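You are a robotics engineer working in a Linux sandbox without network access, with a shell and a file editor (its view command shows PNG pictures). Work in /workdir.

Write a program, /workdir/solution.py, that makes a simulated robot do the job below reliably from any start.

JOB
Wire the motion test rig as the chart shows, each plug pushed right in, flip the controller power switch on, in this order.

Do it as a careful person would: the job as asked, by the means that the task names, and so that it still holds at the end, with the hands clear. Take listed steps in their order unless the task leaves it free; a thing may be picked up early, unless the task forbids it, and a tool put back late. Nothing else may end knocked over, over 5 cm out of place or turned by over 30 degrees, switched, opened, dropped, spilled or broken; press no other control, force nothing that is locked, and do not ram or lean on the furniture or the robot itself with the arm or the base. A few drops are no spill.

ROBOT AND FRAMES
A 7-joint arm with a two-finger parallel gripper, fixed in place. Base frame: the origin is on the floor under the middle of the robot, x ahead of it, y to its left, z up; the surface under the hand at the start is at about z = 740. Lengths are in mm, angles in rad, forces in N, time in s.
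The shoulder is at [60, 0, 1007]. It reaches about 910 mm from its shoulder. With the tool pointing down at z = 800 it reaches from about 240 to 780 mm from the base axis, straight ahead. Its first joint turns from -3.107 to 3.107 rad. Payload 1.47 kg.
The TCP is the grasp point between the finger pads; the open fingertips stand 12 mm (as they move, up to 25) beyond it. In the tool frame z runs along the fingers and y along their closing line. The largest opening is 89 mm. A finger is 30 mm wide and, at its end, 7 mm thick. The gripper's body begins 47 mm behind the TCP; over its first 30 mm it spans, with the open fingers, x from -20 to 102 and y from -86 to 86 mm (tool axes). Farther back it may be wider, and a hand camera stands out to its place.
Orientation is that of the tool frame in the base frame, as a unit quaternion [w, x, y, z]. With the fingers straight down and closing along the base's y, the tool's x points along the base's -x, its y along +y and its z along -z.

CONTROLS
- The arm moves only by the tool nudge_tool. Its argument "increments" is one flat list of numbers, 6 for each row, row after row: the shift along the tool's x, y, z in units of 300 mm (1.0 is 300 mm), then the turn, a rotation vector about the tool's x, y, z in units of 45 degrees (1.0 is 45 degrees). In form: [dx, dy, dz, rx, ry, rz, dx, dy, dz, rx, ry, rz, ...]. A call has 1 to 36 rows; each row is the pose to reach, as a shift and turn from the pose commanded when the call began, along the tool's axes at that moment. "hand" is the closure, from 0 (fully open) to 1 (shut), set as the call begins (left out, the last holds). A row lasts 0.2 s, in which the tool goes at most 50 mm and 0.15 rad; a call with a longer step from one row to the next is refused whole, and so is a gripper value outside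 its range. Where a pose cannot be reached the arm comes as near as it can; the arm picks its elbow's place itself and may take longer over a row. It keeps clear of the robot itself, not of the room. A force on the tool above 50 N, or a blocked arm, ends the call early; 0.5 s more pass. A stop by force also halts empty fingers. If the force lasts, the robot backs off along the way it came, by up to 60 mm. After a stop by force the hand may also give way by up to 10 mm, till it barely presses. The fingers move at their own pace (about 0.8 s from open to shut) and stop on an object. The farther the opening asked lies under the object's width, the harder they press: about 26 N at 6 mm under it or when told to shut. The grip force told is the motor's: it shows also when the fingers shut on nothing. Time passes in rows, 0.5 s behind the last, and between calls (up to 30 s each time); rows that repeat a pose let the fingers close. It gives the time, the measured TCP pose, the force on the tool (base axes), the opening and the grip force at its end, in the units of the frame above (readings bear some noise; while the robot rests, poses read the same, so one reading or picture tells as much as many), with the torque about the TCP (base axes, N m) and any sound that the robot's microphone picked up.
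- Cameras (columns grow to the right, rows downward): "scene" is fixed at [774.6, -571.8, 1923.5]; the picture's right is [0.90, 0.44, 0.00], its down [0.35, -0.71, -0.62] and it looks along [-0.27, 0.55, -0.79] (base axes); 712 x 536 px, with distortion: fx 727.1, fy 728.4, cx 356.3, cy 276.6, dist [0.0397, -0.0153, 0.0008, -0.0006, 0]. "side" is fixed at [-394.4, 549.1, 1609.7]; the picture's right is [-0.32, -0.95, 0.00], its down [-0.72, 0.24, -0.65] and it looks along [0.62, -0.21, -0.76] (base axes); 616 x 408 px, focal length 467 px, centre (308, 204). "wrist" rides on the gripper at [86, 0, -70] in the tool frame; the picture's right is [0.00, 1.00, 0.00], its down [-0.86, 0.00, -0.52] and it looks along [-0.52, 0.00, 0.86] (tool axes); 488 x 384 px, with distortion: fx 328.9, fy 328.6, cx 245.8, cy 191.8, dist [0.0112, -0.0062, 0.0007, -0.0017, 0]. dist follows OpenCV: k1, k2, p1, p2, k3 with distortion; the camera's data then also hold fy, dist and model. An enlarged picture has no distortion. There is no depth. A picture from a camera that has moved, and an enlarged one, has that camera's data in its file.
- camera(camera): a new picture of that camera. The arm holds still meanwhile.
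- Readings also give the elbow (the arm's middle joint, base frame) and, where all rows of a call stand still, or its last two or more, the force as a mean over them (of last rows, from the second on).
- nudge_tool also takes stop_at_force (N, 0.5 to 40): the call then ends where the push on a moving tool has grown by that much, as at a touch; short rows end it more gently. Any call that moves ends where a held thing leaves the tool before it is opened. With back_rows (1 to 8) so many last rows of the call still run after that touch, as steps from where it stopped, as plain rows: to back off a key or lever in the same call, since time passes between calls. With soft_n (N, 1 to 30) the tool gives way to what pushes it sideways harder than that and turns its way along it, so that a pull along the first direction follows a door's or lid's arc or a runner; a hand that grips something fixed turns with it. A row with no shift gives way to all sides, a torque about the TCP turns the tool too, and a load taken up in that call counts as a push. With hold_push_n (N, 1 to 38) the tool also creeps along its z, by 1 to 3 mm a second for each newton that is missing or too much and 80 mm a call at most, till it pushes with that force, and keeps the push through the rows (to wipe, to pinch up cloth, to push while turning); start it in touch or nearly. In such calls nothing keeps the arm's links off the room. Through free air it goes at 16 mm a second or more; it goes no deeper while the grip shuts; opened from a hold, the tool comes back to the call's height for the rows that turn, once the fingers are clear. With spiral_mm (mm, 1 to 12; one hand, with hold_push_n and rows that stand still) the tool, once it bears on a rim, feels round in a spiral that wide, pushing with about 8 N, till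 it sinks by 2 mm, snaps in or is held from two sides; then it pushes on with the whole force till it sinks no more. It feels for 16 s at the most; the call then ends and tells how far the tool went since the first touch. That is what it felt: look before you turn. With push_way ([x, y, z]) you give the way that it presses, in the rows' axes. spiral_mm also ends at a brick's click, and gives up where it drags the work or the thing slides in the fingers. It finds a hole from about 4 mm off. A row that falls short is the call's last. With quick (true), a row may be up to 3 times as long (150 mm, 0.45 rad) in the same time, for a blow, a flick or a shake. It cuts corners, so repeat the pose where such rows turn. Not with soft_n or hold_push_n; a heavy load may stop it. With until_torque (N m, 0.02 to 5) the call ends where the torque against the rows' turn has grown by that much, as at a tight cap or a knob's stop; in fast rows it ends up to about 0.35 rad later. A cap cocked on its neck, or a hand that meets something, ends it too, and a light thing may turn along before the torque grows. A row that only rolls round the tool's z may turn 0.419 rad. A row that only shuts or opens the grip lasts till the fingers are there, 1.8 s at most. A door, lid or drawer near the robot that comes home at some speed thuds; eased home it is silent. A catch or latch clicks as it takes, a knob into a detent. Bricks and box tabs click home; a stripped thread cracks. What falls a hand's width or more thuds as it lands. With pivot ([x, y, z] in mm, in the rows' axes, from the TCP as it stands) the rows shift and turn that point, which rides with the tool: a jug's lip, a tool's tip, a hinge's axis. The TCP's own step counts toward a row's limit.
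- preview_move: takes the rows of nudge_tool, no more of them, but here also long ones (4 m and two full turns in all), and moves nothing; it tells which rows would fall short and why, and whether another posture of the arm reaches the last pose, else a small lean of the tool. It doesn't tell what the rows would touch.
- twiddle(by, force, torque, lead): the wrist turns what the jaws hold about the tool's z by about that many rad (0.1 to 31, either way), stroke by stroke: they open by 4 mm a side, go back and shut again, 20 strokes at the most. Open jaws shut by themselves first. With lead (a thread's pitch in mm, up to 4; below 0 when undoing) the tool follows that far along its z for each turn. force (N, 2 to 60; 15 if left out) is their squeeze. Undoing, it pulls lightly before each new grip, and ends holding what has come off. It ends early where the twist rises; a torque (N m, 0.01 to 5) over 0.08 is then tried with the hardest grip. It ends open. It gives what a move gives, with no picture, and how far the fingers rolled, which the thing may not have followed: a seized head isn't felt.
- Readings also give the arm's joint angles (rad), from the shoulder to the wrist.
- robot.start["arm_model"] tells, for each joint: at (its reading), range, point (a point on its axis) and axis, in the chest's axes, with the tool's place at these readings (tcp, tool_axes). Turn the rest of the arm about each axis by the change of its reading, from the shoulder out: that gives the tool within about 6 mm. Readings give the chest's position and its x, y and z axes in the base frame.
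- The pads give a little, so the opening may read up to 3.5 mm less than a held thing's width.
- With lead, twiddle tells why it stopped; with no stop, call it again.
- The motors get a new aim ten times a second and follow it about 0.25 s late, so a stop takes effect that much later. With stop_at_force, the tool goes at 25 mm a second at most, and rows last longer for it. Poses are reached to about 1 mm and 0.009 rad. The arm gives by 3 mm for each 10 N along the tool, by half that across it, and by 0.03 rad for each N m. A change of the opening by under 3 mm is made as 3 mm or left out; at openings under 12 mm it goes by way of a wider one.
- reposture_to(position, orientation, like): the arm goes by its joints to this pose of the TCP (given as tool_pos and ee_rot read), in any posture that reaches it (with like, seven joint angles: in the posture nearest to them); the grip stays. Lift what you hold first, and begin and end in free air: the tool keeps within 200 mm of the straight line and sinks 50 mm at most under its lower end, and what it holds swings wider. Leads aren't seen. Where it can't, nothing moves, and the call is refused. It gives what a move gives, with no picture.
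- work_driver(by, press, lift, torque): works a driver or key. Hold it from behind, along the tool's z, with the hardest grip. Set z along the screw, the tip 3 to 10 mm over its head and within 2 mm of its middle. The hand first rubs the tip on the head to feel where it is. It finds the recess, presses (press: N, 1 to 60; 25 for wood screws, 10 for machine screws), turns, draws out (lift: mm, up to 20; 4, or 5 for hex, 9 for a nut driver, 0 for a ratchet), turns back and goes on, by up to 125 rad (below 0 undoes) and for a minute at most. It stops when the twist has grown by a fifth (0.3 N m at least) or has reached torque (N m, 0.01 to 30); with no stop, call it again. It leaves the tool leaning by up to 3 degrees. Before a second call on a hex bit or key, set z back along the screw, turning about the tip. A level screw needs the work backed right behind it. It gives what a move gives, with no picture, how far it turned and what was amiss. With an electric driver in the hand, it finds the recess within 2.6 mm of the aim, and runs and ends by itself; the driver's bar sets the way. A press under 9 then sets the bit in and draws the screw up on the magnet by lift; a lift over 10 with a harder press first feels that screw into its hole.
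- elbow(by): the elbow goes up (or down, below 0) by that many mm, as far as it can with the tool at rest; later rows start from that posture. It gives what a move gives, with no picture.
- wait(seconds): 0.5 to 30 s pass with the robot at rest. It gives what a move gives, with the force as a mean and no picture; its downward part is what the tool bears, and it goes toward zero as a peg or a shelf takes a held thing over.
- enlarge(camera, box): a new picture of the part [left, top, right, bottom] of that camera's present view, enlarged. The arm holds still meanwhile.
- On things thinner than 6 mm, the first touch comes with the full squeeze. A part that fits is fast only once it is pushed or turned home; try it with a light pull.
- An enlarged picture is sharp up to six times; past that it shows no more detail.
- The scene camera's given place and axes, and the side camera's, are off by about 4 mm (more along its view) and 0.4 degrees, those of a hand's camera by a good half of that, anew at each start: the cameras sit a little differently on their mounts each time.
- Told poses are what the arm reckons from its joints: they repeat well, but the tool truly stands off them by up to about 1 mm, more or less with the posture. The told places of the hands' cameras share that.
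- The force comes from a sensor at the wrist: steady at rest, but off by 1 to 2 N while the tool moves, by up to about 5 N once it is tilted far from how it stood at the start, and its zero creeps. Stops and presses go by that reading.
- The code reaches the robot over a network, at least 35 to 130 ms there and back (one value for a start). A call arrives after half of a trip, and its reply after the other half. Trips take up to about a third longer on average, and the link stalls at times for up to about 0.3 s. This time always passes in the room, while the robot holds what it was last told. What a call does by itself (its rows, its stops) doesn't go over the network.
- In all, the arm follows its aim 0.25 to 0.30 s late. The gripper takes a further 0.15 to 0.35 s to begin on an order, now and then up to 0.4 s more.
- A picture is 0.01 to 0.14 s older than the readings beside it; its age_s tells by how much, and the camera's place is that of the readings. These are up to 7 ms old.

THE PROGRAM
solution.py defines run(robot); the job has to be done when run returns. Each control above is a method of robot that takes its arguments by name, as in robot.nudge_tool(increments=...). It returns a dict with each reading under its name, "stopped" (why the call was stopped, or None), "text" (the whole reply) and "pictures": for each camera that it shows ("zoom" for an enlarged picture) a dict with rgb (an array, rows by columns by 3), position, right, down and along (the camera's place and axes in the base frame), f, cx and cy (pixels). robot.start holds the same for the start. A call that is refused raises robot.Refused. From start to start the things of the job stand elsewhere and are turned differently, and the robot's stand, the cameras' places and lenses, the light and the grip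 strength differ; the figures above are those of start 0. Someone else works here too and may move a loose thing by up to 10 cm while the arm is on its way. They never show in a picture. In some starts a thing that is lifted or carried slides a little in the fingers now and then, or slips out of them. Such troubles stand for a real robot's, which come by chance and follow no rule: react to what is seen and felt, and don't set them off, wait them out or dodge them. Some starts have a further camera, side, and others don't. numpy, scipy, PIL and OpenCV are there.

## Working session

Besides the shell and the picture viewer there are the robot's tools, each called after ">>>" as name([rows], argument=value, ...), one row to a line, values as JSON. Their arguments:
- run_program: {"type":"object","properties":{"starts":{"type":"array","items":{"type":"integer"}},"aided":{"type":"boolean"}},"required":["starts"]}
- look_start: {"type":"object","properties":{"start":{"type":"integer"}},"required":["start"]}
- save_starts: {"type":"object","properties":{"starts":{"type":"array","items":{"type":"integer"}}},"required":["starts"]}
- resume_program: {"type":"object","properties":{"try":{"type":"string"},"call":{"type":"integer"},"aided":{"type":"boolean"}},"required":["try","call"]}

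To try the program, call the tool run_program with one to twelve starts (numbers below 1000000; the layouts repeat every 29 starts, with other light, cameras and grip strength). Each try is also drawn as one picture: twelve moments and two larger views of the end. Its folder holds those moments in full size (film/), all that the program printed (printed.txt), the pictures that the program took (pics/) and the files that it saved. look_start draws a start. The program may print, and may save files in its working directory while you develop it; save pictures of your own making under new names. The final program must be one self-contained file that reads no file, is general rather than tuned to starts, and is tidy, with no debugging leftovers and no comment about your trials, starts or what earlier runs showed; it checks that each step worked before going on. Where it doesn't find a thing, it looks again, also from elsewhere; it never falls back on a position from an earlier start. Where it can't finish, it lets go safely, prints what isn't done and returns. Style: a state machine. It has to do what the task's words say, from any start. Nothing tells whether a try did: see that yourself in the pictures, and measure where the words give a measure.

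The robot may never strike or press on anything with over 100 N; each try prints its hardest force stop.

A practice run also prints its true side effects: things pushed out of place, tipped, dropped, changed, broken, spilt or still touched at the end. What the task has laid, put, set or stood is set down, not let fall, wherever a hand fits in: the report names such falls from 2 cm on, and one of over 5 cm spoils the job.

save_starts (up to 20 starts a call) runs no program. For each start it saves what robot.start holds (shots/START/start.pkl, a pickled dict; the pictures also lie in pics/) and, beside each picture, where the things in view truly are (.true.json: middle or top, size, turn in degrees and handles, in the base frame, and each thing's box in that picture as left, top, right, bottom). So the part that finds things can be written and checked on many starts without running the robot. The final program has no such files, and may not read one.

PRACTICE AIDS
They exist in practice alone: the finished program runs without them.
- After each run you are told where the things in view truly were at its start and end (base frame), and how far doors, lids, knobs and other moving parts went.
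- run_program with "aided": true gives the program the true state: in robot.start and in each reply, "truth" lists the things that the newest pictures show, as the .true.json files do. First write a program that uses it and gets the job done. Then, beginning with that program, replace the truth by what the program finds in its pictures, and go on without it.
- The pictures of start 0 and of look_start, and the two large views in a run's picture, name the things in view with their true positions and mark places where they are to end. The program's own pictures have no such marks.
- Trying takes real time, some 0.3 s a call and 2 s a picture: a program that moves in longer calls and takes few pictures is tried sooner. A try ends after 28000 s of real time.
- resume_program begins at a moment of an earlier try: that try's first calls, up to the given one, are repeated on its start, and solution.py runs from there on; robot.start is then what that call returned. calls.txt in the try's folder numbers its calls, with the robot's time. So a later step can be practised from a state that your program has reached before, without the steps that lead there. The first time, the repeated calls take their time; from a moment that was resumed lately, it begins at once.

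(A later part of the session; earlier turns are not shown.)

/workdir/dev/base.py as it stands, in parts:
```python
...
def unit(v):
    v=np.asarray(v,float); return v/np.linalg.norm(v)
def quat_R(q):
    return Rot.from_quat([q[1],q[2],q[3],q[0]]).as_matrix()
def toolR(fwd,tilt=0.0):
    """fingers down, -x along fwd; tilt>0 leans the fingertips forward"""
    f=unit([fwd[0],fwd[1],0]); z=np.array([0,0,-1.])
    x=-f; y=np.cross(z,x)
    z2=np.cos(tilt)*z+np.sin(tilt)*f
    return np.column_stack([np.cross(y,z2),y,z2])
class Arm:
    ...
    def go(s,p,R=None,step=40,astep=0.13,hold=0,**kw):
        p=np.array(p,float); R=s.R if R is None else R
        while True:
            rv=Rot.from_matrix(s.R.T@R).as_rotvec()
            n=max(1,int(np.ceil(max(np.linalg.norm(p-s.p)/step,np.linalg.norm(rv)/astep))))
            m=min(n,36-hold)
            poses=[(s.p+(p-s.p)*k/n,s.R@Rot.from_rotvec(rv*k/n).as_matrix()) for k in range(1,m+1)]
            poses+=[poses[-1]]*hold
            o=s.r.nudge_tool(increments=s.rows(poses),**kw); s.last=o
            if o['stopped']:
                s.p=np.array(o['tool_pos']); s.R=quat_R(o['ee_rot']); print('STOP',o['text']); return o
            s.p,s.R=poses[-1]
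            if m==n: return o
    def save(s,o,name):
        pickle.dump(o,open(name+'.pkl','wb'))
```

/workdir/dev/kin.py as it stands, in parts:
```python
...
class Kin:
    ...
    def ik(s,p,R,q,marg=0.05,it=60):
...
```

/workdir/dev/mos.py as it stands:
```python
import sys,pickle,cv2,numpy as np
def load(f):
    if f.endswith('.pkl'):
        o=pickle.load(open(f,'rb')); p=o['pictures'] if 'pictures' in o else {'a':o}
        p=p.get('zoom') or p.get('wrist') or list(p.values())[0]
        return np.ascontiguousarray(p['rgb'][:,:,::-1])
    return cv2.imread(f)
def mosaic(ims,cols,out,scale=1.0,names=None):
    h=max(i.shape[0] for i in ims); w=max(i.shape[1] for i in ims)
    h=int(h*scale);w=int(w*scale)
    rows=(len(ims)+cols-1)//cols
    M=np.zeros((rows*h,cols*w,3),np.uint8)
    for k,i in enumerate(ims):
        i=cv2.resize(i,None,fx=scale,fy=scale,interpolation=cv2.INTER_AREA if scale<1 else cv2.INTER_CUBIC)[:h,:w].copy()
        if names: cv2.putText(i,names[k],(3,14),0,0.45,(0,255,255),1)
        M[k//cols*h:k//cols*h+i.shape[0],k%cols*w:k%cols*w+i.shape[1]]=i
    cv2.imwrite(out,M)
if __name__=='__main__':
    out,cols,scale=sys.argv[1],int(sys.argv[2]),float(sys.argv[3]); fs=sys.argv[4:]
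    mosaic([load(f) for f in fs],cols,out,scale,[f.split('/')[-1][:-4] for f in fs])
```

>>> run_program(starts=[0], aided=true)

```text
start 0: the program ran to its end; ended at 91 s after 66 calls; force stops 0; side effects: none; picture: runs/004_start0/film.png
truly, at the start (base frame, mm): red lead middle [228.0, 438.0, 743.0]; red plug middle [83.0, 552.0, 747.0], turned 52.0 degrees; red plug middle [374.0, 323.0, 747.0], turned -128.0 degrees; green lead middle [88.0, 407.0, 743.0]; green plug middle [-25.0, 553.0, 747.0], turned 38.0 degrees; green plug middle [202.0, 261.0, 747.0], turned -142.0 degrees; blue lead middle [204.0, 584.0, 743.0]; blue plug middle [102.0, 736.0, 747.0], turned 34.0 degrees; blue plug middle [305.0, 431.0, 747.0], turned -146.0 degrees; white lead middle [520.0, 54.0, 743.0]; white plug middle [389.0, 185.0, 747.0], turned 46.0 degrees; white plug middle [656.0, -72.0, 747.0], turned -134.0 degrees; yellow lead middle [454.0, 227.0, 743.0]; yellow plug middle [365.0, 389.0, 747.0], turned 29.0 degrees; yellow plug middle [544.0, 64.0, 747.0], turned -151.0 degrees; controller power switch middle [483.0, 370.0, 818.0], turned to -0.0 degrees (shut 0.0, open 50.0)
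truly, at the end (base frame, mm): red lead middle [228.0, 438.0, 743.0]; red plug middle [83.0, 552.0, 747.0], turned 52.0 degrees; red plug middle [374.0, 323.0, 747.0], turned -128.0 degrees; green lead middle [88.0, 407.0, 743.0]; green plug middle [-25.0, 553.0, 747.0], turned 38.0 degrees; green plug middle [202.0, 261.0, 747.0], turned -142.0 degrees; blue lead middle [204.0, 584.0, 743.0]; blue plug middle [102.0, 736.0, 747.0], turned 34.0 degrees; blue plug middle [305.0, 431.0, 747.0], turned -146.0 degrees; white lead middle [520.0, 54.0, 743.0]; white plug middle [389.0, 185.0, 747.0], turned 46.0 degrees; white plug middle [656.0, -72.0, 747.0], turned -134.0 degrees; yellow lead middle [454.0, 227.0, 743.0]; yellow plug middle [365.0, 389.0, 747.0], turned 29.0 degrees; yellow plug middle [544.0, 64.0, 747.0], turned -151.0 degrees; controller power switch middle [483.0, 370.0, 818.0], turned to -0.0 degrees (shut 0.0, open 50.0)
truly, parts that move: controller power switch turns from 0 (shut) to 50 (open) degrees: -0 at the start, -0 to -0 on the way, -0 at the end
 angles: [0.703, 0.103, 0.044, 2.62, -0.017, 0.421, -1.593]
elbow: [121.0, 55.0, 1293.0]
joints allow a turn about the tool's z of: [4.712, -1.396]
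chest position: [-0.1, 0.1, 1006.9]
chest axes: [[1.0, 0.0, 0.0], [0.0, 1.0, 0.0], [0.0, 0.0, 1.0]]
stopped in row 12: the force on the tool changed by as much as was asked; the commanded pose now lies on the row's line, as far along as the tool got
HAND 0.7 25.9 [330.1, 250.8, 765.1] [-0.1, 0.1, 0.5] [330.1, 250.8, 765.1] [-0.1, 0.1, 0.3]
STOP time: 35.9
tool_pos: [329.7, 249.5, 765.2]
ee_rot: [-0.005, 0.382, 0.924, -0.001]
ft_force: [-0.1, 0.1, 0.3]
moment: [0.0, -0.02, 0.01]
gripper_width: 18.0
finger_force: 0.1
joint angles: [0.693, 0.101, 0.049, 2.618, 0.007, 0.429, -1.621]
elbow: [120.9, 54.1, 1293.0]
joints allow a turn about the tool's z of: [4.712, -1.396]
chest position: [-0.1, 0.1, 1006.9]
chest axes: [[1.0, 0.0, 0.0], [0.0, 1.0, 0.0], [0.0, 0.0, 1.0]]
stopped in row 12: the force on the tool changed by as much as was asked; the commanded pose now lies on the row's line, as far along as the tool got
HAND 0.8 18.0 [329.7, 249.5, 765.2] [-0.1, 0.1, 0.3] [329.7, 249.6, 765.2] [-0.1, 0.1, 0.1]
STOP time: 42.3
tool_pos: [330.0, 249.9, 765.4]
ee_rot: [0.001, 0.382, 0.924, 0.0]
ft_force: [-0.1, 0.1, 0.4]
moment: [0.0, -0.01, 0.0]
gripper_width: 12.7
finger_force: 0.0
joint angles: [0.696, 0.101, 0.049, 2.621, -0.017, 0.421, -1.595]
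elbow: [120.9, 54.1, 1293.1]
joints allow a turn about the tool's z of: [4.712, -1.396]
chest position: [-0.1, 0.1, 1006.9]
chest axes: [[1.0, 0.0, 0.0], [0.0, 1.0, 0.0], [0.0, 0.0, 1.0]]
stopped in row 13: the force on the tool changed by as much as was asked; the commanded pose now lies on the row's line, as far along as the tool got
HAND 0.85 12.7 [330.0, 249.9, 765.4] [-0.1, 0.1, 0.4] [330.0, 249.9, 765.4] [0.0, 0.1, 0.2]
STOP time: 48.6
tool_pos: [330.1, 250.3, 764.3]
ee_rot: [0.001, 0.382, 0.924, 0.0]
ft_force: [-0.2, 0.1, 0.2]
moment: [0.0, -0.04, 0.0]
gripper_width: 0.0
finger_force: 21.3
joint angles: [0.693, 0.105, 0.052, 2.62, -0.019, 0.417, -1.593]
elbow: [122.0, 54.9, 1293.0]
joints allow a turn about the tool's z of: [4.712, -1.571]
chest position: [-0.1, 0.1, 1006.9]
chest axes: [[1.0, 0.0, 0.0], [0.0, 1.0, 0.0], [0.0, 0.0, 1.0]]
stopped in row 12: the force on the tool changed by as much as was asked; the commanded pose now lies on the row's line, as far along as the tool got
HAND 1 0.0 [330.1, 250.3, 764.3] [-0.2, 0.1, 0.2] [330.1, 250.3, 764.4] [-0.3, 0.0, 0.2]
```

```bash
cd /workdir; R=$(ls -d runs/* | tail -1); grep HAND $R/printed.txt; grep -A3 STOP $R/printed.txt | head -12; python3 dev/mos.py view/a.png 4 0.8 $R/p?_?.pkl $R/h0{60,70,85}.pkl $R/h100.pkl
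```

```text
HAND 0 88.8 [330.4, 250.4, 752.3] [0.3, 0.2, 0.5] [330.3, 250.3, 752.3] [0.0, 0.2, 0.3]
HAND 0.45 48.7 [329.9, 249.6, 762.9] [0.2, -0.2, 0.6] [329.8, 249.5, 762.9] [0.0, -0.1, 0.2]
HAND 0.6 36.0 [329.7, 249.7, 764.5] [0.3, 0.3, 0.8] [329.6, 249.7, 764.5] [0.2, 0.2, 0.9]
HAND 0.7 25.9 [330.1, 250.8, 765.1] [-0.1, 0.1, 0.5] [330.1, 250.8, 765.1] [-0.1, 0.1, 0.3]
HAND 0.8 18.0 [329.7, 249.5, 765.2] [-0.1, 0.1, 0.3] [329.7, 249.6, 765.2] [-0.1, 0.1, 0.1]
HAND 0.85 12.7 [330.0, 249.9, 765.4] [-0.1, 0.1, 0.4] [330.0, 249.9, 765.4] [0.0, 0.1, 0.2]
HAND 1 0.0 [330.1, 250.3, 764.3] [-0.2, 0.1, 0.2] [330.1, 250.3, 764.4] [-0.3, 0.0, 0.2]
STOP time: 10.4
tool_pos: [330.4, 250.4, 752.3]
ee_rot: [0.002, 0.382, 0.924, -0.001]
ft_force: [0.3, 0.2, 0.5]
--
STOP time: 17.1
tool_pos: [329.9, 249.6, 762.9]
ee_rot: [-0.002, 0.382, 0.924, 0.003]
ft_force: [0.2, -0.2, 0.6]
--
STOP time: 23.4
tool_pos: [329.7, 249.7, 764.5]
```

View /workdir/view/a.png

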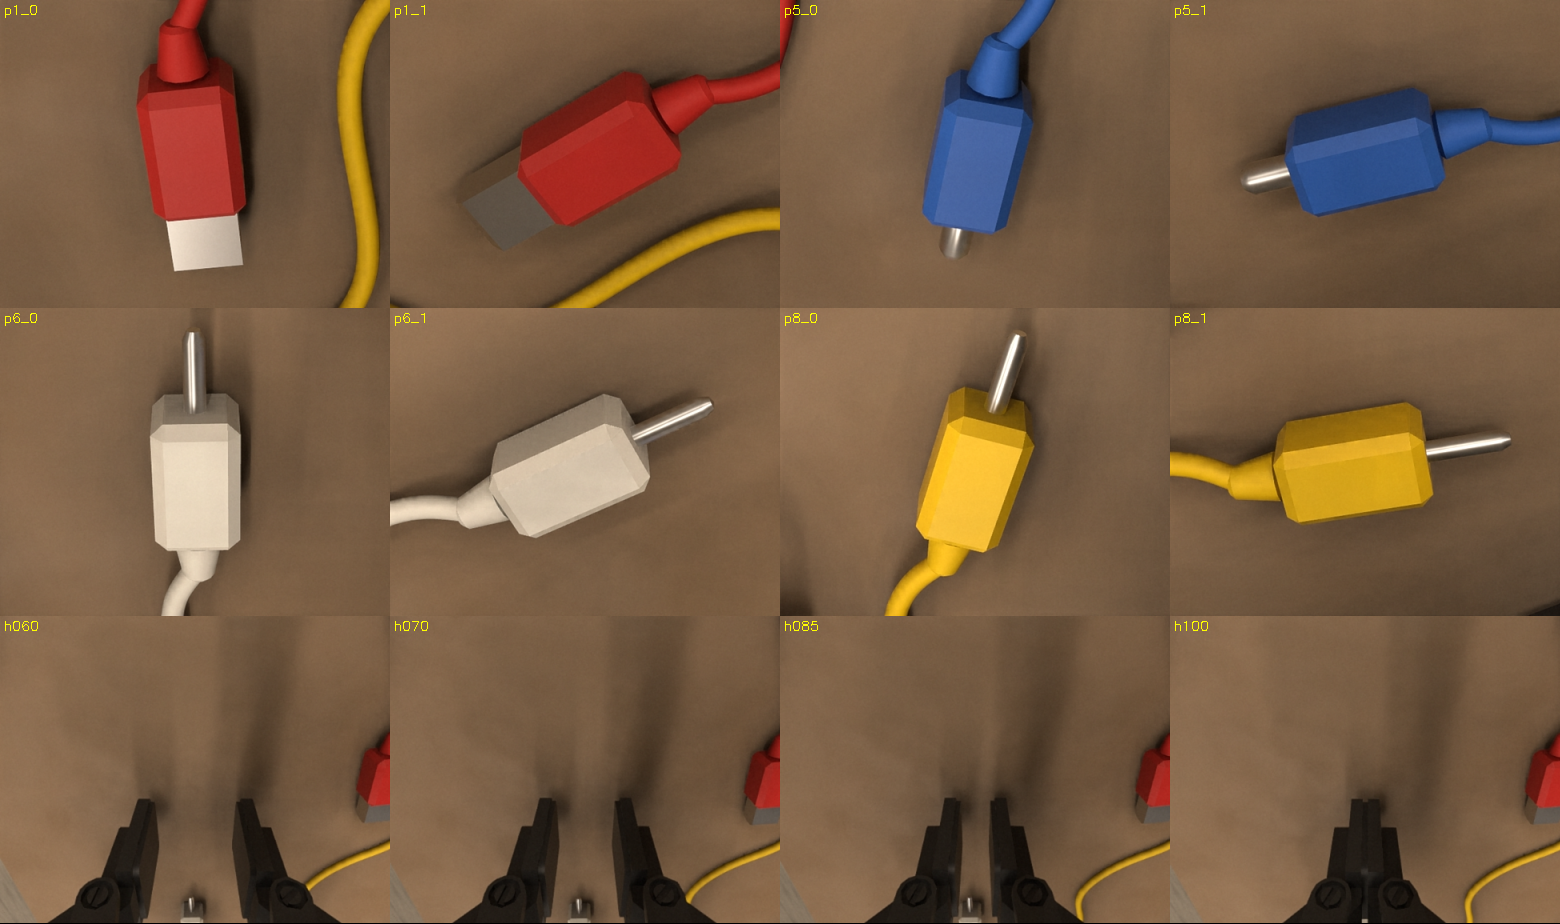

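```bash
cd /workdir; sed -i "s/; print('STOP',o\['text'\]); return o/; print('STOP',o['stopped'][:60]); return o/" dev/base.py; cat > dev/ex3.py <<'EOF'
def run(robot):
    a=Arm(robot)
    T=robot.start['truth']
    sw=[t for t in T if 'switch' in t['name']][0]
    ax=unit(sw['axis']); fw=np.array([ax[1],-ax[0],0]); piv=np.array(sw['pivot']); piv[2]=0
    up=np.array([0,0,1.])
    P=[t for t in T if 'plug' in t['name']]
    def rep(tag,o):
        p=np.array(o['tool_pos'])-piv; f=np.array(o['ft_force'])
        print(tag,'pos',np.round([p@ax,p@fw,p[2]],1),'cmd',np.round([(a.p-piv)@ax,(a.p-piv)@fw,a.p[2]],1),'F',np.round([f@ax,f@fw,f[2]],1),o['gripper_width'],o['finger_force'],[l for l in o['text'].split('\n') if 'sound' in l or 'hear' in l])
    for k,off,u,tip in ((1,9,168.3,14),(5,11,79.6,10)):
        t=P[k]; c=np.array(t['centre']); y=np.radians(t['yaw']+90); d=np.array([np.cos(y),np.sin(y),0])
        R=toolR(d); g=c+d*(off-17); g[2]=769
        a.go([a.p[0],a.p[1],900]); a.go([g[0],g[1],900],R,hand=0.68); a.go(g+up*20); rep('down',a.go(g,step=8))
        rep('grip',a.go(g,hand=1,hold=4))
        a.save(robot.enlarge(camera='wrist',box=[164,230,328,359]),f'g{k}_0')
        rep('lift',a.go(g+up*60,step=15))
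        S=piv+ax*u+fw*-27+up*799
        Rf=toolR(fw)
        a.go(S-fw*70+up*30,Rf,step=20)
        rep('pre',a.go(S-fw*(17+tip+8),step=10))
        a.save(robot.enlarge(camera='wrist',box=[164,230,328,359]),f'g{k}_1')
        for s in np.arange(tip+2,-7,-1.5):
            o=a.go(S-fw*(17+s),hold=2); rep(f's{s}',o)
            if abs(np.array(o['ft_force'])@fw)>36 or o['stopped']: break
        a.save(robot.enlarge(camera='wrist',box=[164,230,328,359]),f'g{k}_2')
        rep('open',a.go(a.p,hand=0.72,hold=4))
        a.go(a.p-fw*5); a.go(a.p+up*40,step=10)
        a.save(robot.enlarge(camera='wrist',box=[164,180,328,309]),f'g{k}_3')
        o=robot.camera(camera='scene'); print([(t['name'],t['centre'],t['yaw'],t['tilt']) for t in o['truth'] if t['name']==P[k]['name']])
EOF
cat dev/base.py dev/ex3.py > solution.py
```

```text
(no output)
```

>>> run_program(starts=[0], aided=true)

```text
start 0: the program ran to its end; ended at 75 s after 61 calls; force stops 2, the hardest at 78 N; side effects: none; picture: runs/005_start0/film.png
truly, at the start (base frame, mm): red lead middle [228.0, 438.0, 743.0]; red plug middle [83.0, 552.0, 747.0], turned 52.0 degrees; red plug middle [374.0, 323.0, 747.0], turned -128.0 degrees; green lead middle [88.0, 407.0, 743.0]; green plug middle [-25.0, 553.0, 747.0], turned 38.0 degrees; green plug middle [202.0, 261.0, 747.0], turned -142.0 degrees; blue lead middle [204.0, 584.0, 743.0]; blue plug middle [102.0, 736.0, 747.0], turned 34.0 degrees; blue plug middle [305.0, 431.0, 747.0], turned -146.0 degrees; white lead middle [520.0, 54.0, 743.0]; white plug middle [389.0, 185.0, 747.0], turned 46.0 degrees; white plug middle [656.0, -72.0, 747.0], turned -134.0 degrees; yellow lead middle [454.0, 227.0, 743.0]; yellow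 plug middle [365.0, 389.0, 747.0], turned 29.0 degrees; yellow plug middle [544.0, 64.0, 747.0], turned -151.0 degrees; controller power switch middle [483.0, 370.0, 818.0], turned to -0.0 degrees (shut 0.0, open 50.0)
truly, at the end (base frame, mm): red lead middle [189.0, 446.0, 749.0]; red plug middle [77.0, 563.0, 747.0], turned 17.0 degrees; red plug middle [340.0, 464.0, 778.0], turned -44.0 degrees; green lead middle [88.0, 407.0, 743.0]; green plug middle [-25.0, 553.0, 747.0], turned 38.0 degrees; green plug middle [202.0, 261.0, 747.0], turned -142.0 degrees; blue lead middle [204.0, 584.0, 743.0]; blue plug middle [102.0, 736.0, 747.0], turned 34.0 degrees; blue plug middle [306.0, 432.0, 747.0], turned -146.0 degrees; white lead middle [520.0, 54.0, 743.0]; white plug middle [389.0, 185.0, 747.0], turned 46.0 degrees; white plug middle [656.0, -72.0, 747.0], turned -134.0 degrees; yellow lead middle [454.0, 227.0, 743.0]; yellow plug middle [365.0, 389.0, 747.0], turned 29.0 degrees; yellow plug middle [544.0, 64.0, 747.0], turned -151.0 degrees; controller power switch middle [483.0, 370.0, 818.0], turned to -0.0 degrees (shut 0.0, open 50.0)
truly, parts that move: controller power switch turns from 0 (shut) to 50 (open) degrees: -0 at the start, -0 to -0 on the way, -0 at the end
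[168.3 -45.  799. ] F [ -1.4 -15.6   9.3] 15.1 25.5 []
s-0.5 pos [168.4 -51.1 799.9] cmd [168.3 -43.5 799. ] F [ -2.5 -19.8  11.2] 15.1 25.7 []
s-2.0 pos [168.2 -47.6 799.8] cmd [168.3 -42.  799. ] F [ -1.6 -13.9   7.6] 15.1 26.4 ['heard: snap']
s-3.5 pos [168.1 -47.5 799.8] cmd [168.3 -40.5 799. ] F [ -1.8 -15.4   8.4] 15.1 25.8 []
s-5.0 pos [168.1 -47.4 799.8] cmd [168.3 -39.  799. ] F [ -2.5 -19.8  10.7] 14.9 26.1 []
s-6.5 pos [168.1 -47.2 799.6] cmd [168.3 -37.5 799. ] F [ -2.3 -21.3  11.5] 14.9 25.7 []
open pos [168.  -46.5 798.8] cmd [168.3 -37.5 799. ] F [-0.1 -0.1  0.2] 24.7 0.1 []
[('red plug', [77.0, 563.0, 747.0], 17.0, 90), ('red plug', [340.0, 465.0, 778.0], -45.0, 90)]
STOP stopped in row 3: the force on the tool passed its limit at 
down pos [175.4 -77.4 787.8] cmd [175.4 -77.4 787.8] F [-1.1 -0.4  6.8] 30.5 0.8 []
STOP stopped in row 2: the force on the tool passed its limit at 
grip pos [175.9 -75.9 787.5] cmd [175.9 -75.9 787.5] F [-0.2 -0.9  5.7] 20.9 2.8 []
STOP stopped in row 2: the held thing left the tool; the commande
lift pos [175.6 -82.9 805.4] cmd [175.6 -82.9 805.4] F [-0.   0.1  0.1] 0.0 21.1 []
pre pos [ 79.8 -62.2 798.9] cmd [ 79.6 -62.  799. ] F [ 0.1 -0.   0.3] 0.0 21.1 []
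s12.0 pos [ 79.6 -56.1 798.8] cmd [ 79.6 -56.  799. ] F [-0.   0.1  0.1] 0.0 20.7 []
s10.5 pos [ 79.5 -55.1 799. ] cmd [ 79.6 -54.5 799. ] F [0.  0.  0.2] 0.0 21.2 []
s9.0 pos [ 79.8 -53.  799. ] cmd [ 79.6 -53.  799. ] F [0.1 0.1 0.1] 0.0 21.0 []
s7.5 pos [ 79.3 -52.  799.2] cmd [ 79.6 -51.5 799. ] F [-0.1 -0.2  0.3] 0.0 21.0 []
s6.0 pos [ 79.9 -49.6 798.9] cmd [ 79.6 -50.  799. ] F [0.  0.  0.1] 0.0 20.8 []
s4.5 pos [ 79.5 -48.9 799.1] cmd [ 79.6 -48.5 799. ] F [ 0.1 -0.1  0.3] 0.0 21.1 []
s3.0 pos [ 80.  -47.2 799.1] cmd [ 79.6 -47.  799. ] F [-0.   0.1  0.2] 0.0 20.3 []
s1.5 pos [ 79.4 -45.2 799. ] cmd [ 79.6 -45.5 799. ] F [0.1 0.1 0.2] 0.0 20.7 []
s0.0 pos [ 79.3 -45.  798.9] cmd [ 79.6 -44.  799. ] F [ 0.4 -2.4  0.8] 0.0 20.9 []
s-1.5 pos [ 79.3 -45.  798.9] cmd [ 79.6 -42.5 799. ] F [-0.3 -6.4  2.4] 0.0 21.3 []
s-3.0 pos [ 79.3 -45.  798.9] cmd [ 79.6 -41.  799. ] F [-0.1 -8.6  3.4] 0.0 21.0 []
s-4.5 pos [ 79.3 -45.  799. ] cmd [ 79.6 -39.5 799. ] F [ -0.8 -14.1   5.8] 0.0 21.4 []
s-6.0 pos [ 79.3 -45.  799. ] cmd [ 79.6 -38.  799. ] F [ -0.6 -16.5   6.7] 0.0 21.1 []
open pos [ 79.1 -45.  798.6] cmd [ 79.6 -38.  799. ] F [-1.3 -1.5 -0.1] 24.7 0.0 []
[('blue plug', [102.0, 736.0, 747.0], 34.0, 90), ('blue plug', [306.0, 432.0, 747.0], -146.0, 90)]
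```

```bash
cd /workdir; R=$(ls -d runs/* | tail -1); cat $R/printed.txt; python3 dev/mos.py view/a.png 4 0.8 $R/g?_?.pkl
```

```text
down pos [  52.2 -116.7  768.6] cmd [  51.8 -116.9  769. ] F [-0.   0.3  0.2] 28.8 0.1 []
grip pos [  51.9 -117.   768.7] cmd [  51.8 -116.9  769. ] F [-0.2  0.1  0.1] 14.9 25.7 []
lift pos [  52.  -117.   829.8] cmd [  51.8 -116.9  829. ] F [-0.1 -0.1 -0.3] 14.9 26.3 []
pre pos [168.2 -65.7 799.3] cmd [168.3 -66.  799. ] F [ 0.1 -0.2 -0.1] 15.1 25.9 []
s16.0 pos [168.6 -60.1 799.1] cmd [168.3 -60.  799. ] F [ 0.1 -0.1 -0.2] 15.1 25.7 []
s14.5 pos [168.4 -59.1 799.7] cmd [168.3 -58.5 799. ] F [ 0.3 -0.1  0.6] 15.1 26.0 []
s13.0 pos [168.2 -57.9 799.6] cmd [168.3 -57.  799. ] F [-0.7 -3.7  3.1] 15.1 25.6 []
s11.5 pos [168.2 -57.5 799.7] cmd [168.3 -55.5 799. ] F [-0.7 -4.4  2.5] 15.1 25.9 []
s10.0 pos [168.4 -56.6 799.7] cmd [168.3 -54.  799. ] F [-0.5 -6.2  4.5] 15.1 25.8 []
s8.5 pos [168.2 -54.4 799.7] cmd [168.3 -52.5 799. ] F [-0.3 -5.1  4.3] 15.1 25.7 []
s7.0 pos [168.3 -53.9 799.7] cmd [168.3 -51.  799. ] F [-0.8 -6.9  5.3] 15.1 25.9 []
s5.5 pos [168.3 -53.3 799.8] cmd [168.3 -49.5 799. ] F [-0.8 -9.1  6.1] 15.1 25.6 []
s4.0 pos [168.4 -52.7 799.8] cmd [168.3 -48.  799. ] F [ -1.6 -12.    7.5] 15.1 25.6 []
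s2.5 pos [168.1 -52.2 800. ] cmd [168.3 -46.5 799. ] F [ -1.6 -13.9   8.6] 15.1 25.8 []
s1.0 pos [168.3 -51.3 799.8] cmd [168.3 -45.  799. ] F [ -1.4 -15.6   9.3] 15.1 25.5 []
s-0.5 pos [168.4 -51.1 799.9] cmd [168.3 -43.5 799. ] F [ -2.5 -19.8  11.2] 15.1 25.7 []
s-2.0 pos [168.2 -47.6 799.8] cmd [168.3 -42.  799. ] F [ -1.6 -13.9   7.6] 15.1 26.4 ['heard: snap']
s-3.5 pos [168.1 -47.5 799.8] cmd [168.3 -40.5 799. ] F [ -1.8 -15.4   8.4] 15.1 25.8 []
s-5.0 pos [168.1 -47.4 799.8] cmd [168.3 -39.  799. ] F [ -2.5 -19.8  10.7] 14.9 26.1 []
s-6.5 pos [168.1 -47.2 799.6] cmd [168.3 -37.5 799. ] F [ -2.3 -21.3  11.5] 14.9 25.7 []
open pos [168.  -46.5 798.8] cmd [168.3 -37.5 799. ] F [-0.1 -0.1  0.2] 24.7 0.1 []
[('red plug', [77.0, 563.0, 747.0], 17.0, 90), ('red plug', [340.0, 465.0, 778.0], -45.0, 90)]
STOP stopped in row 3: the force on the tool passed its limit at 
down pos [175.4 -77.4 787.8] cmd [175.4 -77.4 787.8] F [-1.1 -0.4  6.8] 30.5 0.8 []
STOP stopped in row 2: the force on the tool passed its limit at 
grip pos [175.9 -75.9 787.5] cmd [175.9 -75.9 787.5] F [-0.2 -0.9  5.7] 20.9 2.8 []
STOP stopped in row 2: the held thing left the tool; the commande
lift pos [175.6 -82.9 805.4] cmd [175.6 -82.9 805.4] F [-0.   0.1  0.1] 0.0 21.1 []
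pre pos [ 79.8 -62.2 798.9] cmd [ 79.6 -62.  799. ] F [ 0.1 -0.   0.3] 0.0 21.1 []
s12.0 pos [ 79.6 -56.1 798.8] cmd [ 79.6 -56.  799. ] F [-0.   0.1  0.1] 0.0 20.7 []
s10.5 pos [ 79.5 -55.1 799. ] cmd [ 79.6 -54.5 799. ] F [0.  0.  0.2] 0.0 21.2 []
s9.0 pos [ 79.8 -53.  799. ] cmd [ 79.6 -53.  799. ] F [0.1 0.1 0.1] 0.0 21.0 []
s7.5 pos [ 79.3 -52.  799.2] cmd [ 79.6 -51.5 799. ] F [-0.1 -0.2  0.3] 0.0 21.0 []
s6.0 pos [ 79.9 -49.6 798.9] cmd [ 79.6 -50.  799. ] F [0.  0.  0.1] 0.0 20.8 []
s4.5 pos [ 79.5 -48.9 799.1] cmd [ 79.6 -48.5 799. ] F [ 0.1 -0.1  0.3] 0.0 21.1 []
s3.0 pos [ 80.  -47.2 799.1] cmd [ 79.6 -47.  799. ] F [-0.   0.1  0.2] 0.0 20.3 []
s1.5 pos [ 79.4 -45.2 799. ] cmd [ 79.6 -45.5 799. ] F [0.1 0.1 0.2] 0.0 20.7 []
s0.0 pos [ 79.3 -45.  798.9] cmd [ 79.6 -44.  799. ] F [ 0.4 -2.4  0.8] 0.0 20.9 []
s-1.5 pos [ 79.3 -45.  798.9] cmd [ 79.6 -42.5 799. ] F [-0.3 -6.4  2.4] 0.0 21.3 []
s-3.0 pos [ 79.3 -45.  798.9] cmd [ 79.6 -41.  799. ] F [-0.1 -8.6  3.4] 0.0 21.0 []
s-4.5 pos [ 79.3 -45.  799. ] cmd [ 79.6 -39.5 799. ] F [ -0.8 -14.1   5.8] 0.0 21.4 []
s-6.0 pos [ 79.3 -45.  799. ] cmd [ 79.6 -38.  799. ] F [ -0.6 -16.5   6.7] 0.0 21.1 []
open pos [ 79.1 -45.  798.6] cmd [ 79.6 -38.  799. ] F [-1.3 -1.5 -0.1] 24.7 0.0 []
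[('blue plug', [102.0, 736.0, 747.0], 34.0, 90), ('blue plug', [306.0, 432.0, 747.0], -146.0, 90)]
```

View /workdir/view/a.png

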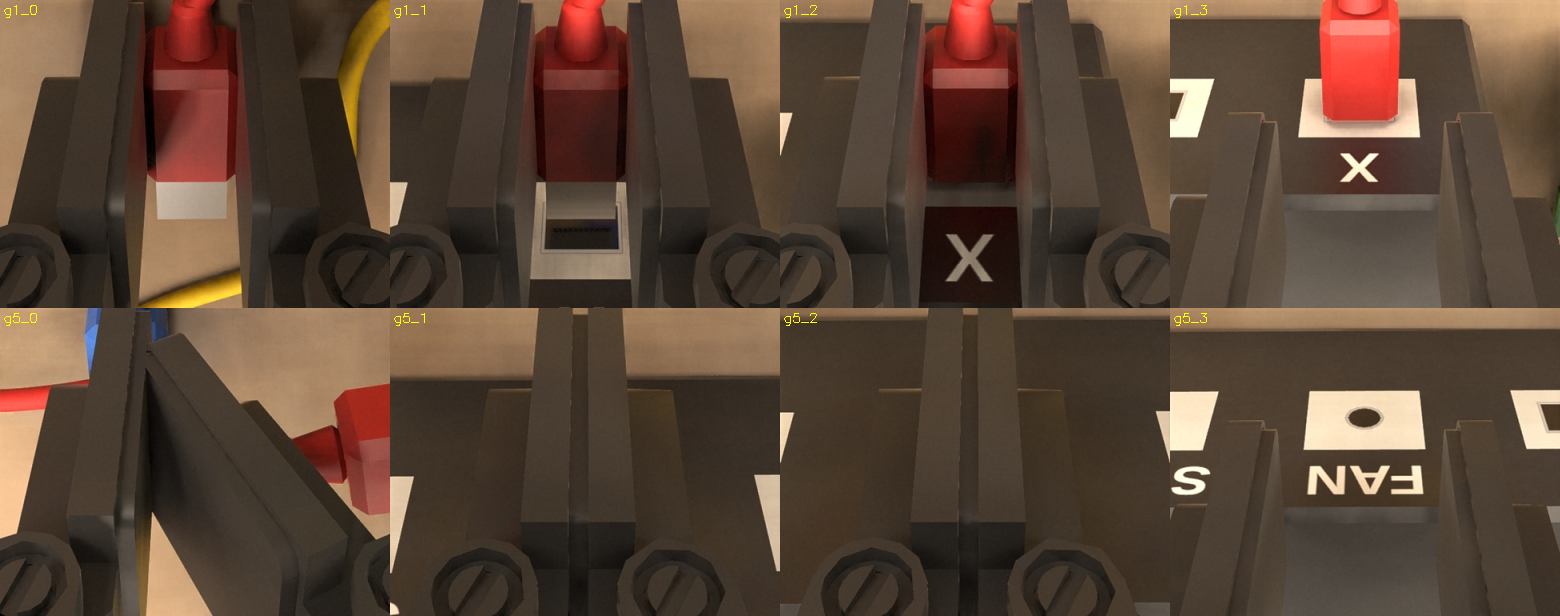

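```bash
cd /workdir; cat > dev/ex4.py <<'EOF'
def proj(c,P):
    d=np.array(P)-c['position']; return np.array([c['cx']+c['f']*(d@c['right'])/(d@c['along']),c['cy']+c['f']*(d@c['down'])/(d@c['along'])])
def run(robot):
    a=Arm(robot); K=Kin(robot.start)
    T=robot.start['truth']
    sw=[t for t in T if 'switch' in t['name']][0]
    ax=unit(sw['axis']); fw=np.array([ax[1],-ax[0],0]); piv=np.array(sw['pivot']); piv[2]=0
    up=np.array([0,0,1.])
    P=[t for t in T if 'plug' in t['name']]
    def rep(tag,o):
        p=np.array(o['tool_pos'])-piv; f=np.array(o['ft_force'])
        print(tag,'pos',np.round([p@ax,p@fw,p[2]],1),'cmd',np.round([(a.p-piv)@ax,(a.p-piv)@fw,a.p[2]],1),'F',np.round([f@ax,f@fw,f[2]],1),o['gripper_width'],o['finger_force'],[l for l in o['text'].split('\n') if 'hear' in l], round(o['time'],1))
    def zoom(cam,Pt,hw,name):
        c=robot.start['pictures'][cam]; u,v=proj(c,Pt)
        a.save(robot.enlarge(camera=cam,box=[int(u-hw),int(v-hw*.75),int(u+hw),int(v+hw*.75)]),name)
    # hand shape: tool lying level, seen square on by the scene camera
    c=robot.start['pictures']['scene']; H=np.array([430,100,1000.]); vd=unit(H-c['position'])
    z=unit(np.cross(vd,up)); z=z if z@fw>0 else -z
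    for nm,R in (('sideview',np.column_stack([np.cross(vd,z),vd,z])),('frontview',np.column_stack([vd,np.cross(z,vd),z]))):
        try:
            o=robot.reposture_to(position=list(H+z*60),orientation=list(Rot.from_matrix(R).as_quat()[[3,0,1,2]]))
            a.p=np.array(o['tool_pos']);a.R=quat_R(o['ee_rot']); a.go(a.p,hand=0.68,hold=4)
            zoom('scene',H,110,nm)
        except robot.Refused as e: print(nm,e)
    k,off,u,tip=8,8.5,-9.9,15
    t=P[k]; c=np.array(t['centre']); y=np.radians(t['yaw']+90); d=np.array([np.cos(y),np.sin(y),0])
    R=toolR(d); g=c+d*(off-18); g[2]=769
    q,e=K.ik(g+up*150,R,[0.8,0.3,0,1.8,0,1.2,1.5]); print(q,e)
    o=robot.reposture_to(position=list(g+up*150),orientation=list(Rot.from_matrix(R).as_quat()[[3,0,1,2]]),like=list(q)); print(o['text'])
    a.p=g+up*150;a.R=R
    a.go(g+up*20,hand=0.68); rep('down',a.go(g,step=5,stop_at_force=5))
    rep('grip',a.go(g,hand=1,hold=4))
    rep('lift',a.go(g+up*60,step=15))
    S=piv+ax*u+fw*-30.5+up*800
    Rf=toolR(fw)
    a.go(S-fw*70+up*30,Rf,step=20)
    rep('pre',a.go(S-fw*(18+tip+8),step=10))
    a.save(robot.enlarge(camera='wrist',box=[204,280,288,346]),f'g_1')
    for du,dz in [(0,0),(0.7,0),(1.4,0),(2.1,0),(2.8,0),(-0.7,0),(-1.4,0),(-2.1,0),(-2.8,0),(0,.7),(0,1.4),(0,2.1),(0,2.8),(0,-.7),(0,-1.4),(0,-2.1),(0,-2.8)]:
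        B=S+ax*du+up*dz
        a.go(B-fw*(18+tip+4),step=5)
        o=a.go(B-fw*(18+tip-7),step=1.5,hold=2); rep(f'{du},{dz}',o)
        a.go(B-fw*(18+tip+4),step=5)
    B=S+ax*2.5+up*2
    a.go(B-fw*(18+tip+1),step=5)
    o=robot.nudge_tool(increments=[0]*6*3,hold_push_n=30,spiral_mm=5,push_way=[-1,0,0]); print(o['text']); rep('spiral',o)
    o=robot.nudge_tool(increments=[0]*6*3); rep('still',o)
    a.save(robot.enlarge(camera='wrist',box=[204,280,288,346]),f'g_2')
    o=robot.nudge_tool(increments=[0]*6*3,hand=0.72); rep('open',o)
    a.p=np.array(o['tool_pos']); a.go(a.p+up*100)
    zoom('scene',S-fw*80,110,'end')
    zoom('side',piv+ax*290+up*790,60,'motors')
    zoom('scene',piv-ax*160+up*790,70,'devs')
EOF
cat dev/base.py dev/kin.py dev/ex4.py > solution.py
```

```text
(no output)
```

>>> run_program(starts=[0], aided=true)

```text
start 0: the program ran to its end; ended at 115 s after 74 calls; force stops 0; side effects: none; picture: runs/006_start0/film.png
truly, at the start (base frame, mm): red lead middle [228.0, 438.0, 743.0]; red plug middle [83.0, 552.0, 747.0], turned 52.0 degrees; red plug middle [374.0, 323.0, 747.0], turned -128.0 degrees; green lead middle [88.0, 407.0, 743.0]; green plug middle [-25.0, 553.0, 747.0], turned 38.0 degrees; green plug middle [202.0, 261.0, 747.0], turned -142.0 degrees; blue lead middle [204.0, 584.0, 743.0]; blue plug middle [102.0, 736.0, 747.0], turned 34.0 degrees; blue plug middle [305.0, 431.0, 747.0], turned -146.0 degrees; white lead middle [520.0, 54.0, 743.0]; white plug middle [389.0, 185.0, 747.0], turned 46.0 degrees; white plug middle [656.0, -72.0, 747.0], turned -134.0 degrees; yellow lead middle [454.0, 227.0, 743.0]; yellow plug middle [365.0, 389.0, 747.0], turned 29.0 degrees; yellow plug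 middle [544.0, 64.0, 747.0], turned -151.0 degrees; controller power switch middle [483.0, 370.0, 818.0], turned to -0.0 degrees (shut 0.0, open 50.0)
truly, at the end (base frame, mm): red lead middle [228.0, 438.0, 743.0]; red plug middle [83.0, 552.0, 747.0], turned 52.0 degrees; red plug middle [374.0, 323.0, 747.0], turned -128.0 degrees; green lead middle [88.0, 407.0, 743.0]; green plug middle [-25.0, 553.0, 747.0], turned 38.0 degrees; green plug middle [202.0, 261.0, 747.0], turned -142.0 degrees; blue lead middle [204.0, 584.0, 743.0]; blue plug middle [102.0, 736.0, 747.0], turned 34.0 degrees; blue plug middle [305.0, 431.0, 747.0], turned -146.0 degrees; white lead middle [519.0, 52.0, 743.0]; white plug middle [378.0, 171.0, 747.0], turned 58.0 degrees; white plug middle [656.0, -72.0, 747.0], turned -134.0 degrees; yellow lead middle [449.0, 190.0, 751.0]; yellow plug middle [465.0, 340.0, 778.0], turned -45.0 degrees; yellow plug middle [559.0, 58.0, 747.0], turned -130.0 degrees; controller power switch middle [483.0, 370.0, 818.0], turned to -0.0 degrees (shut 0.0, open 50.0)
truly, parts that move: controller power switch turns from 0 (shut) to 50 (open) degrees: -0 at the start, -0 to -0 on the way, -0 at the end
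799.7] cmd [ -9.9 -56.5 800. ] F [  1.7 -14.4   7. ] 13.9 26.0 [] 28.7
0.7,0 pos [ -8.6 -62.6 799.9] cmd [ -9.2 -56.5 800. ] F [  0.8 -15.1   7.4] 13.9 25.7 [] 33.4
1.4,0 pos [ -8.7 -62.7 799.8] cmd [ -8.5 -56.5 800. ] F [  0.4 -12.9   6.6] 13.9 26.5 [] 38.0
2.1,0 pos [ -8.3 -57.5 800.6] cmd [ -7.8 -56.5 800. ] F [-1.  -3.4  3.2] 13.9 26.2 [] 42.8
2.8,0 pos [ -7.6 -61.9 800.5] cmd [ -7.1 -56.5 800. ] F [ -0.7 -14.6   8.5] 13.9 25.9 [] 47.5
-0.7,0 pos [-10.  -63.2 799.9] cmd [-10.6 -56.5 800. ] F [  0.8 -15.1   7.5] 13.9 25.9 [] 52.1
-1.4,0 pos [-11.2 -63.2 798. ] cmd [-11.3 -56.5 800. ] F [  0.7 -13.2   4.2] 13.9 25.5 [] 56.9
-2.1,0 pos [-11.4 -63.6 798.1] cmd [-12.  -56.5 800. ] F [  0.5 -13.2   4.4] 13.9 26.1 [] 61.6
-2.8,0 pos [-12.7 -63.4 797.5] cmd [-12.7 -56.5 800. ] F [  0.6 -12.4   3.7] 13.9 25.4 [] 66.3
0,0.7 pos [ -8.3 -57.5 800.5] cmd [ -9.9 -56.5 800.7] F [ 2.3 -1.9  1.1] 13.9 26.5 [] 70.9
0,1.4 pos [ -8.2 -57.8 800.5] cmd [ -9.9 -56.5 801.4] F [ 2.  -3.   1.4] 13.9 25.7 [] 75.6
0,2.1 pos [ -8.6 -58.3 800.5] cmd [ -9.9 -56.5 802.1] F [ 1.9 -2.8 -0.1] 13.9 25.6 [] 80.2
0,2.8 pos [ -8.3 -58.3 800.7] cmd [ -9.9 -56.5 802.8] F [ 2.  -3.1 -1.8] 13.9 26.1 [] 84.9
0,-0.7 pos [ -9.5 -63.1 797.7] cmd [ -9.9 -56.5 799.3] F [  0.6 -12.7   4.3] 13.9 26.1 [] 89.6
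0,-1.4 pos [ -9.6 -63.5 796.8] cmd [ -9.9 -56.5 798.6] F [  0.7 -12.9   4.3] 13.9 26.3 [] 94.2
0,-2.1 pos [-10.  -63.1 795.5] cmd [ -9.9 -56.5 797.9] F [  0.7 -12.3   3.7] 13.9 25.6 [] 98.9
0,-2.8 pos [-10.  -63.2 795.2] cmd [ -9.9 -56.5 797.2] F [ -0.1 -12.7   3.3] 13.9 25.9 [] 103.6
time: 110.8
tool_pos: [460.2, 336.0, 801.0]
ee_rot: [-0.054, -0.381, 0.923, -0.023]
ft_force: [-0.6, -0.4, -0.6]
mean force: [-8.03, -8.07, 2.05]
moment: [-0.04, 0.0, 0.01]
gripper_width: 13.9
finger_force: 25.7
joint angles: [0.869, 0.48, -0.185, 1.888, 0.093, 0.901, 2.997]
elbow: [184.1, 131.8, 1242.8]
joints allow a turn about the tool's z of: [0.698, -6.283]
the tool went since the first touch: [6.5, 6.5, 0.2]
chest position: [-0.0, 0.2, 1006.9]
chest axes: [[1.0, 0.0, 0.0], [0.0, 1.0, 0.0], [0.0, 0.0, 1.0]]
heard: snap
stopped in row 3: it sank and bears again, or is held from two sides; the commanded pose is now the measured one
spiral pos [ -7.9 -45.8 801. ] cmd [ -7.4 -64.5 802. ] F [ 0.1 -0.7 -0.6] 13.9 25.7 ['heard: snap'] 110.8
still pos [ -8.  -45.9 801. ] cmd [ -7.4 -64.5 802. ] F [ 0.2 -0.2 -0.7] 13.9 26.1 [] 112.1
open pos [ -8.  -45.9 801. ] cmd [ -7.4 -64.5 802. ] F [ 0.1 -0.   0.2] 25.2 0.0 [] 113.8
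```

```bash
cd /workdir; R=$(ls -d runs/* | tail -1); head -24 $R/printed.txt | cut -c1-150; python3 dev/mos.py view/a.png 3 0.9 $R/sideview.pkl $R/frontview.pkl $R/end.pkl $R/motors.pkl $R/devs.pkl $R/g_1.pkl
```

```text
[ 8.88791462e-01  1.18694931e-01 -1.00863379e-03  2.04100703e+00
  6.28046503e-05  9.81883671e-01  1.95228776e+00] 0.007793549790389782
time: 14.6
tool_pos: [369.3, 380.9, 918.7]
ee_rot: [0.001, 0.862, -0.508, 0.001]
ft_force: [0.0, 0.0, 0.1]
moment: [0.01, 0.0, 0.0]
gripper_width: 28.8
finger_force: 0.1
joint angles: [0.883, 0.12, 0.007, 2.04, -0.005, 0.983, 1.958]
elbow: [115.0, 68.1, 1292.1]
chest position: [-0.1, 0.1, 1006.9]
chest axes: [[1.0, 0.0, 0.0], [0.0, 1.0, 0.0], [0.0, 0.0, 1.0]]
STOP stopped in row 4: the force on the tool changed by as much a
down pos [ 87.3 -77.7 772.1] cmd [ 87.3 -77.7 772.1] F [ 0.1 -0.6  0.9] 28.3 0.0 [] 17.7
grip pos [ 87.3 -78.8 769.8] cmd [ 87.7 -78.3 769. ] F [-1.  -1.1  2.3] 13.9 25.7 [] 19.4
lift pos [ 87.8 -79.  829.1] cmd [ 87.7 -78.3 829. ] F [-0.1  0.  -0.2] 13.9 25.6 [] 20.8
pre pos [ -9.6 -71.6 798.9] cmd [ -9.9 -71.5 800. ] F [-0.1  0.2  0. ] 13.9 25.9 [] 25.0
0,0 pos [ -9.3 -62.6 799.7] cmd [ -9.9 -56.5 800. ] F [  1.7 -14.4   7. ] 13.9 26.0 [] 28.7
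0.7,0 pos [ -8.6 -62.6 799.9] cmd [ -9.2 -56.5 800. ] F [  0.8 -15.1   7.4] 13.9 25.7 [] 33.4
1.4,0 pos [ -8.7 -62.7 799.8] cmd [ -8.5 -56.5 800. ] F [  0.4 -12.9   6.6] 13.9 26.5 [] 38.0
2.1,0 pos [ -8.3 -57.5 800.6] cmd [ -7.8 -56.5 800. ] F [-1.  -3.4  3.2] 13.9 26.2 [] 42.8
2.8,0 pos [ -7.6 -61.9 800.5] cmd [ -7.1 -56.5 800. ] F [ -0.7 -14.6   8.5] 13.9 25.9 [] 47.5
-0.7,0 pos [-10.  -63.2 799.9] cmd [-10.6 -56.5 800. ] F [  0.8 -15.1   7.5] 13.9 25.9 [] 52.1
```

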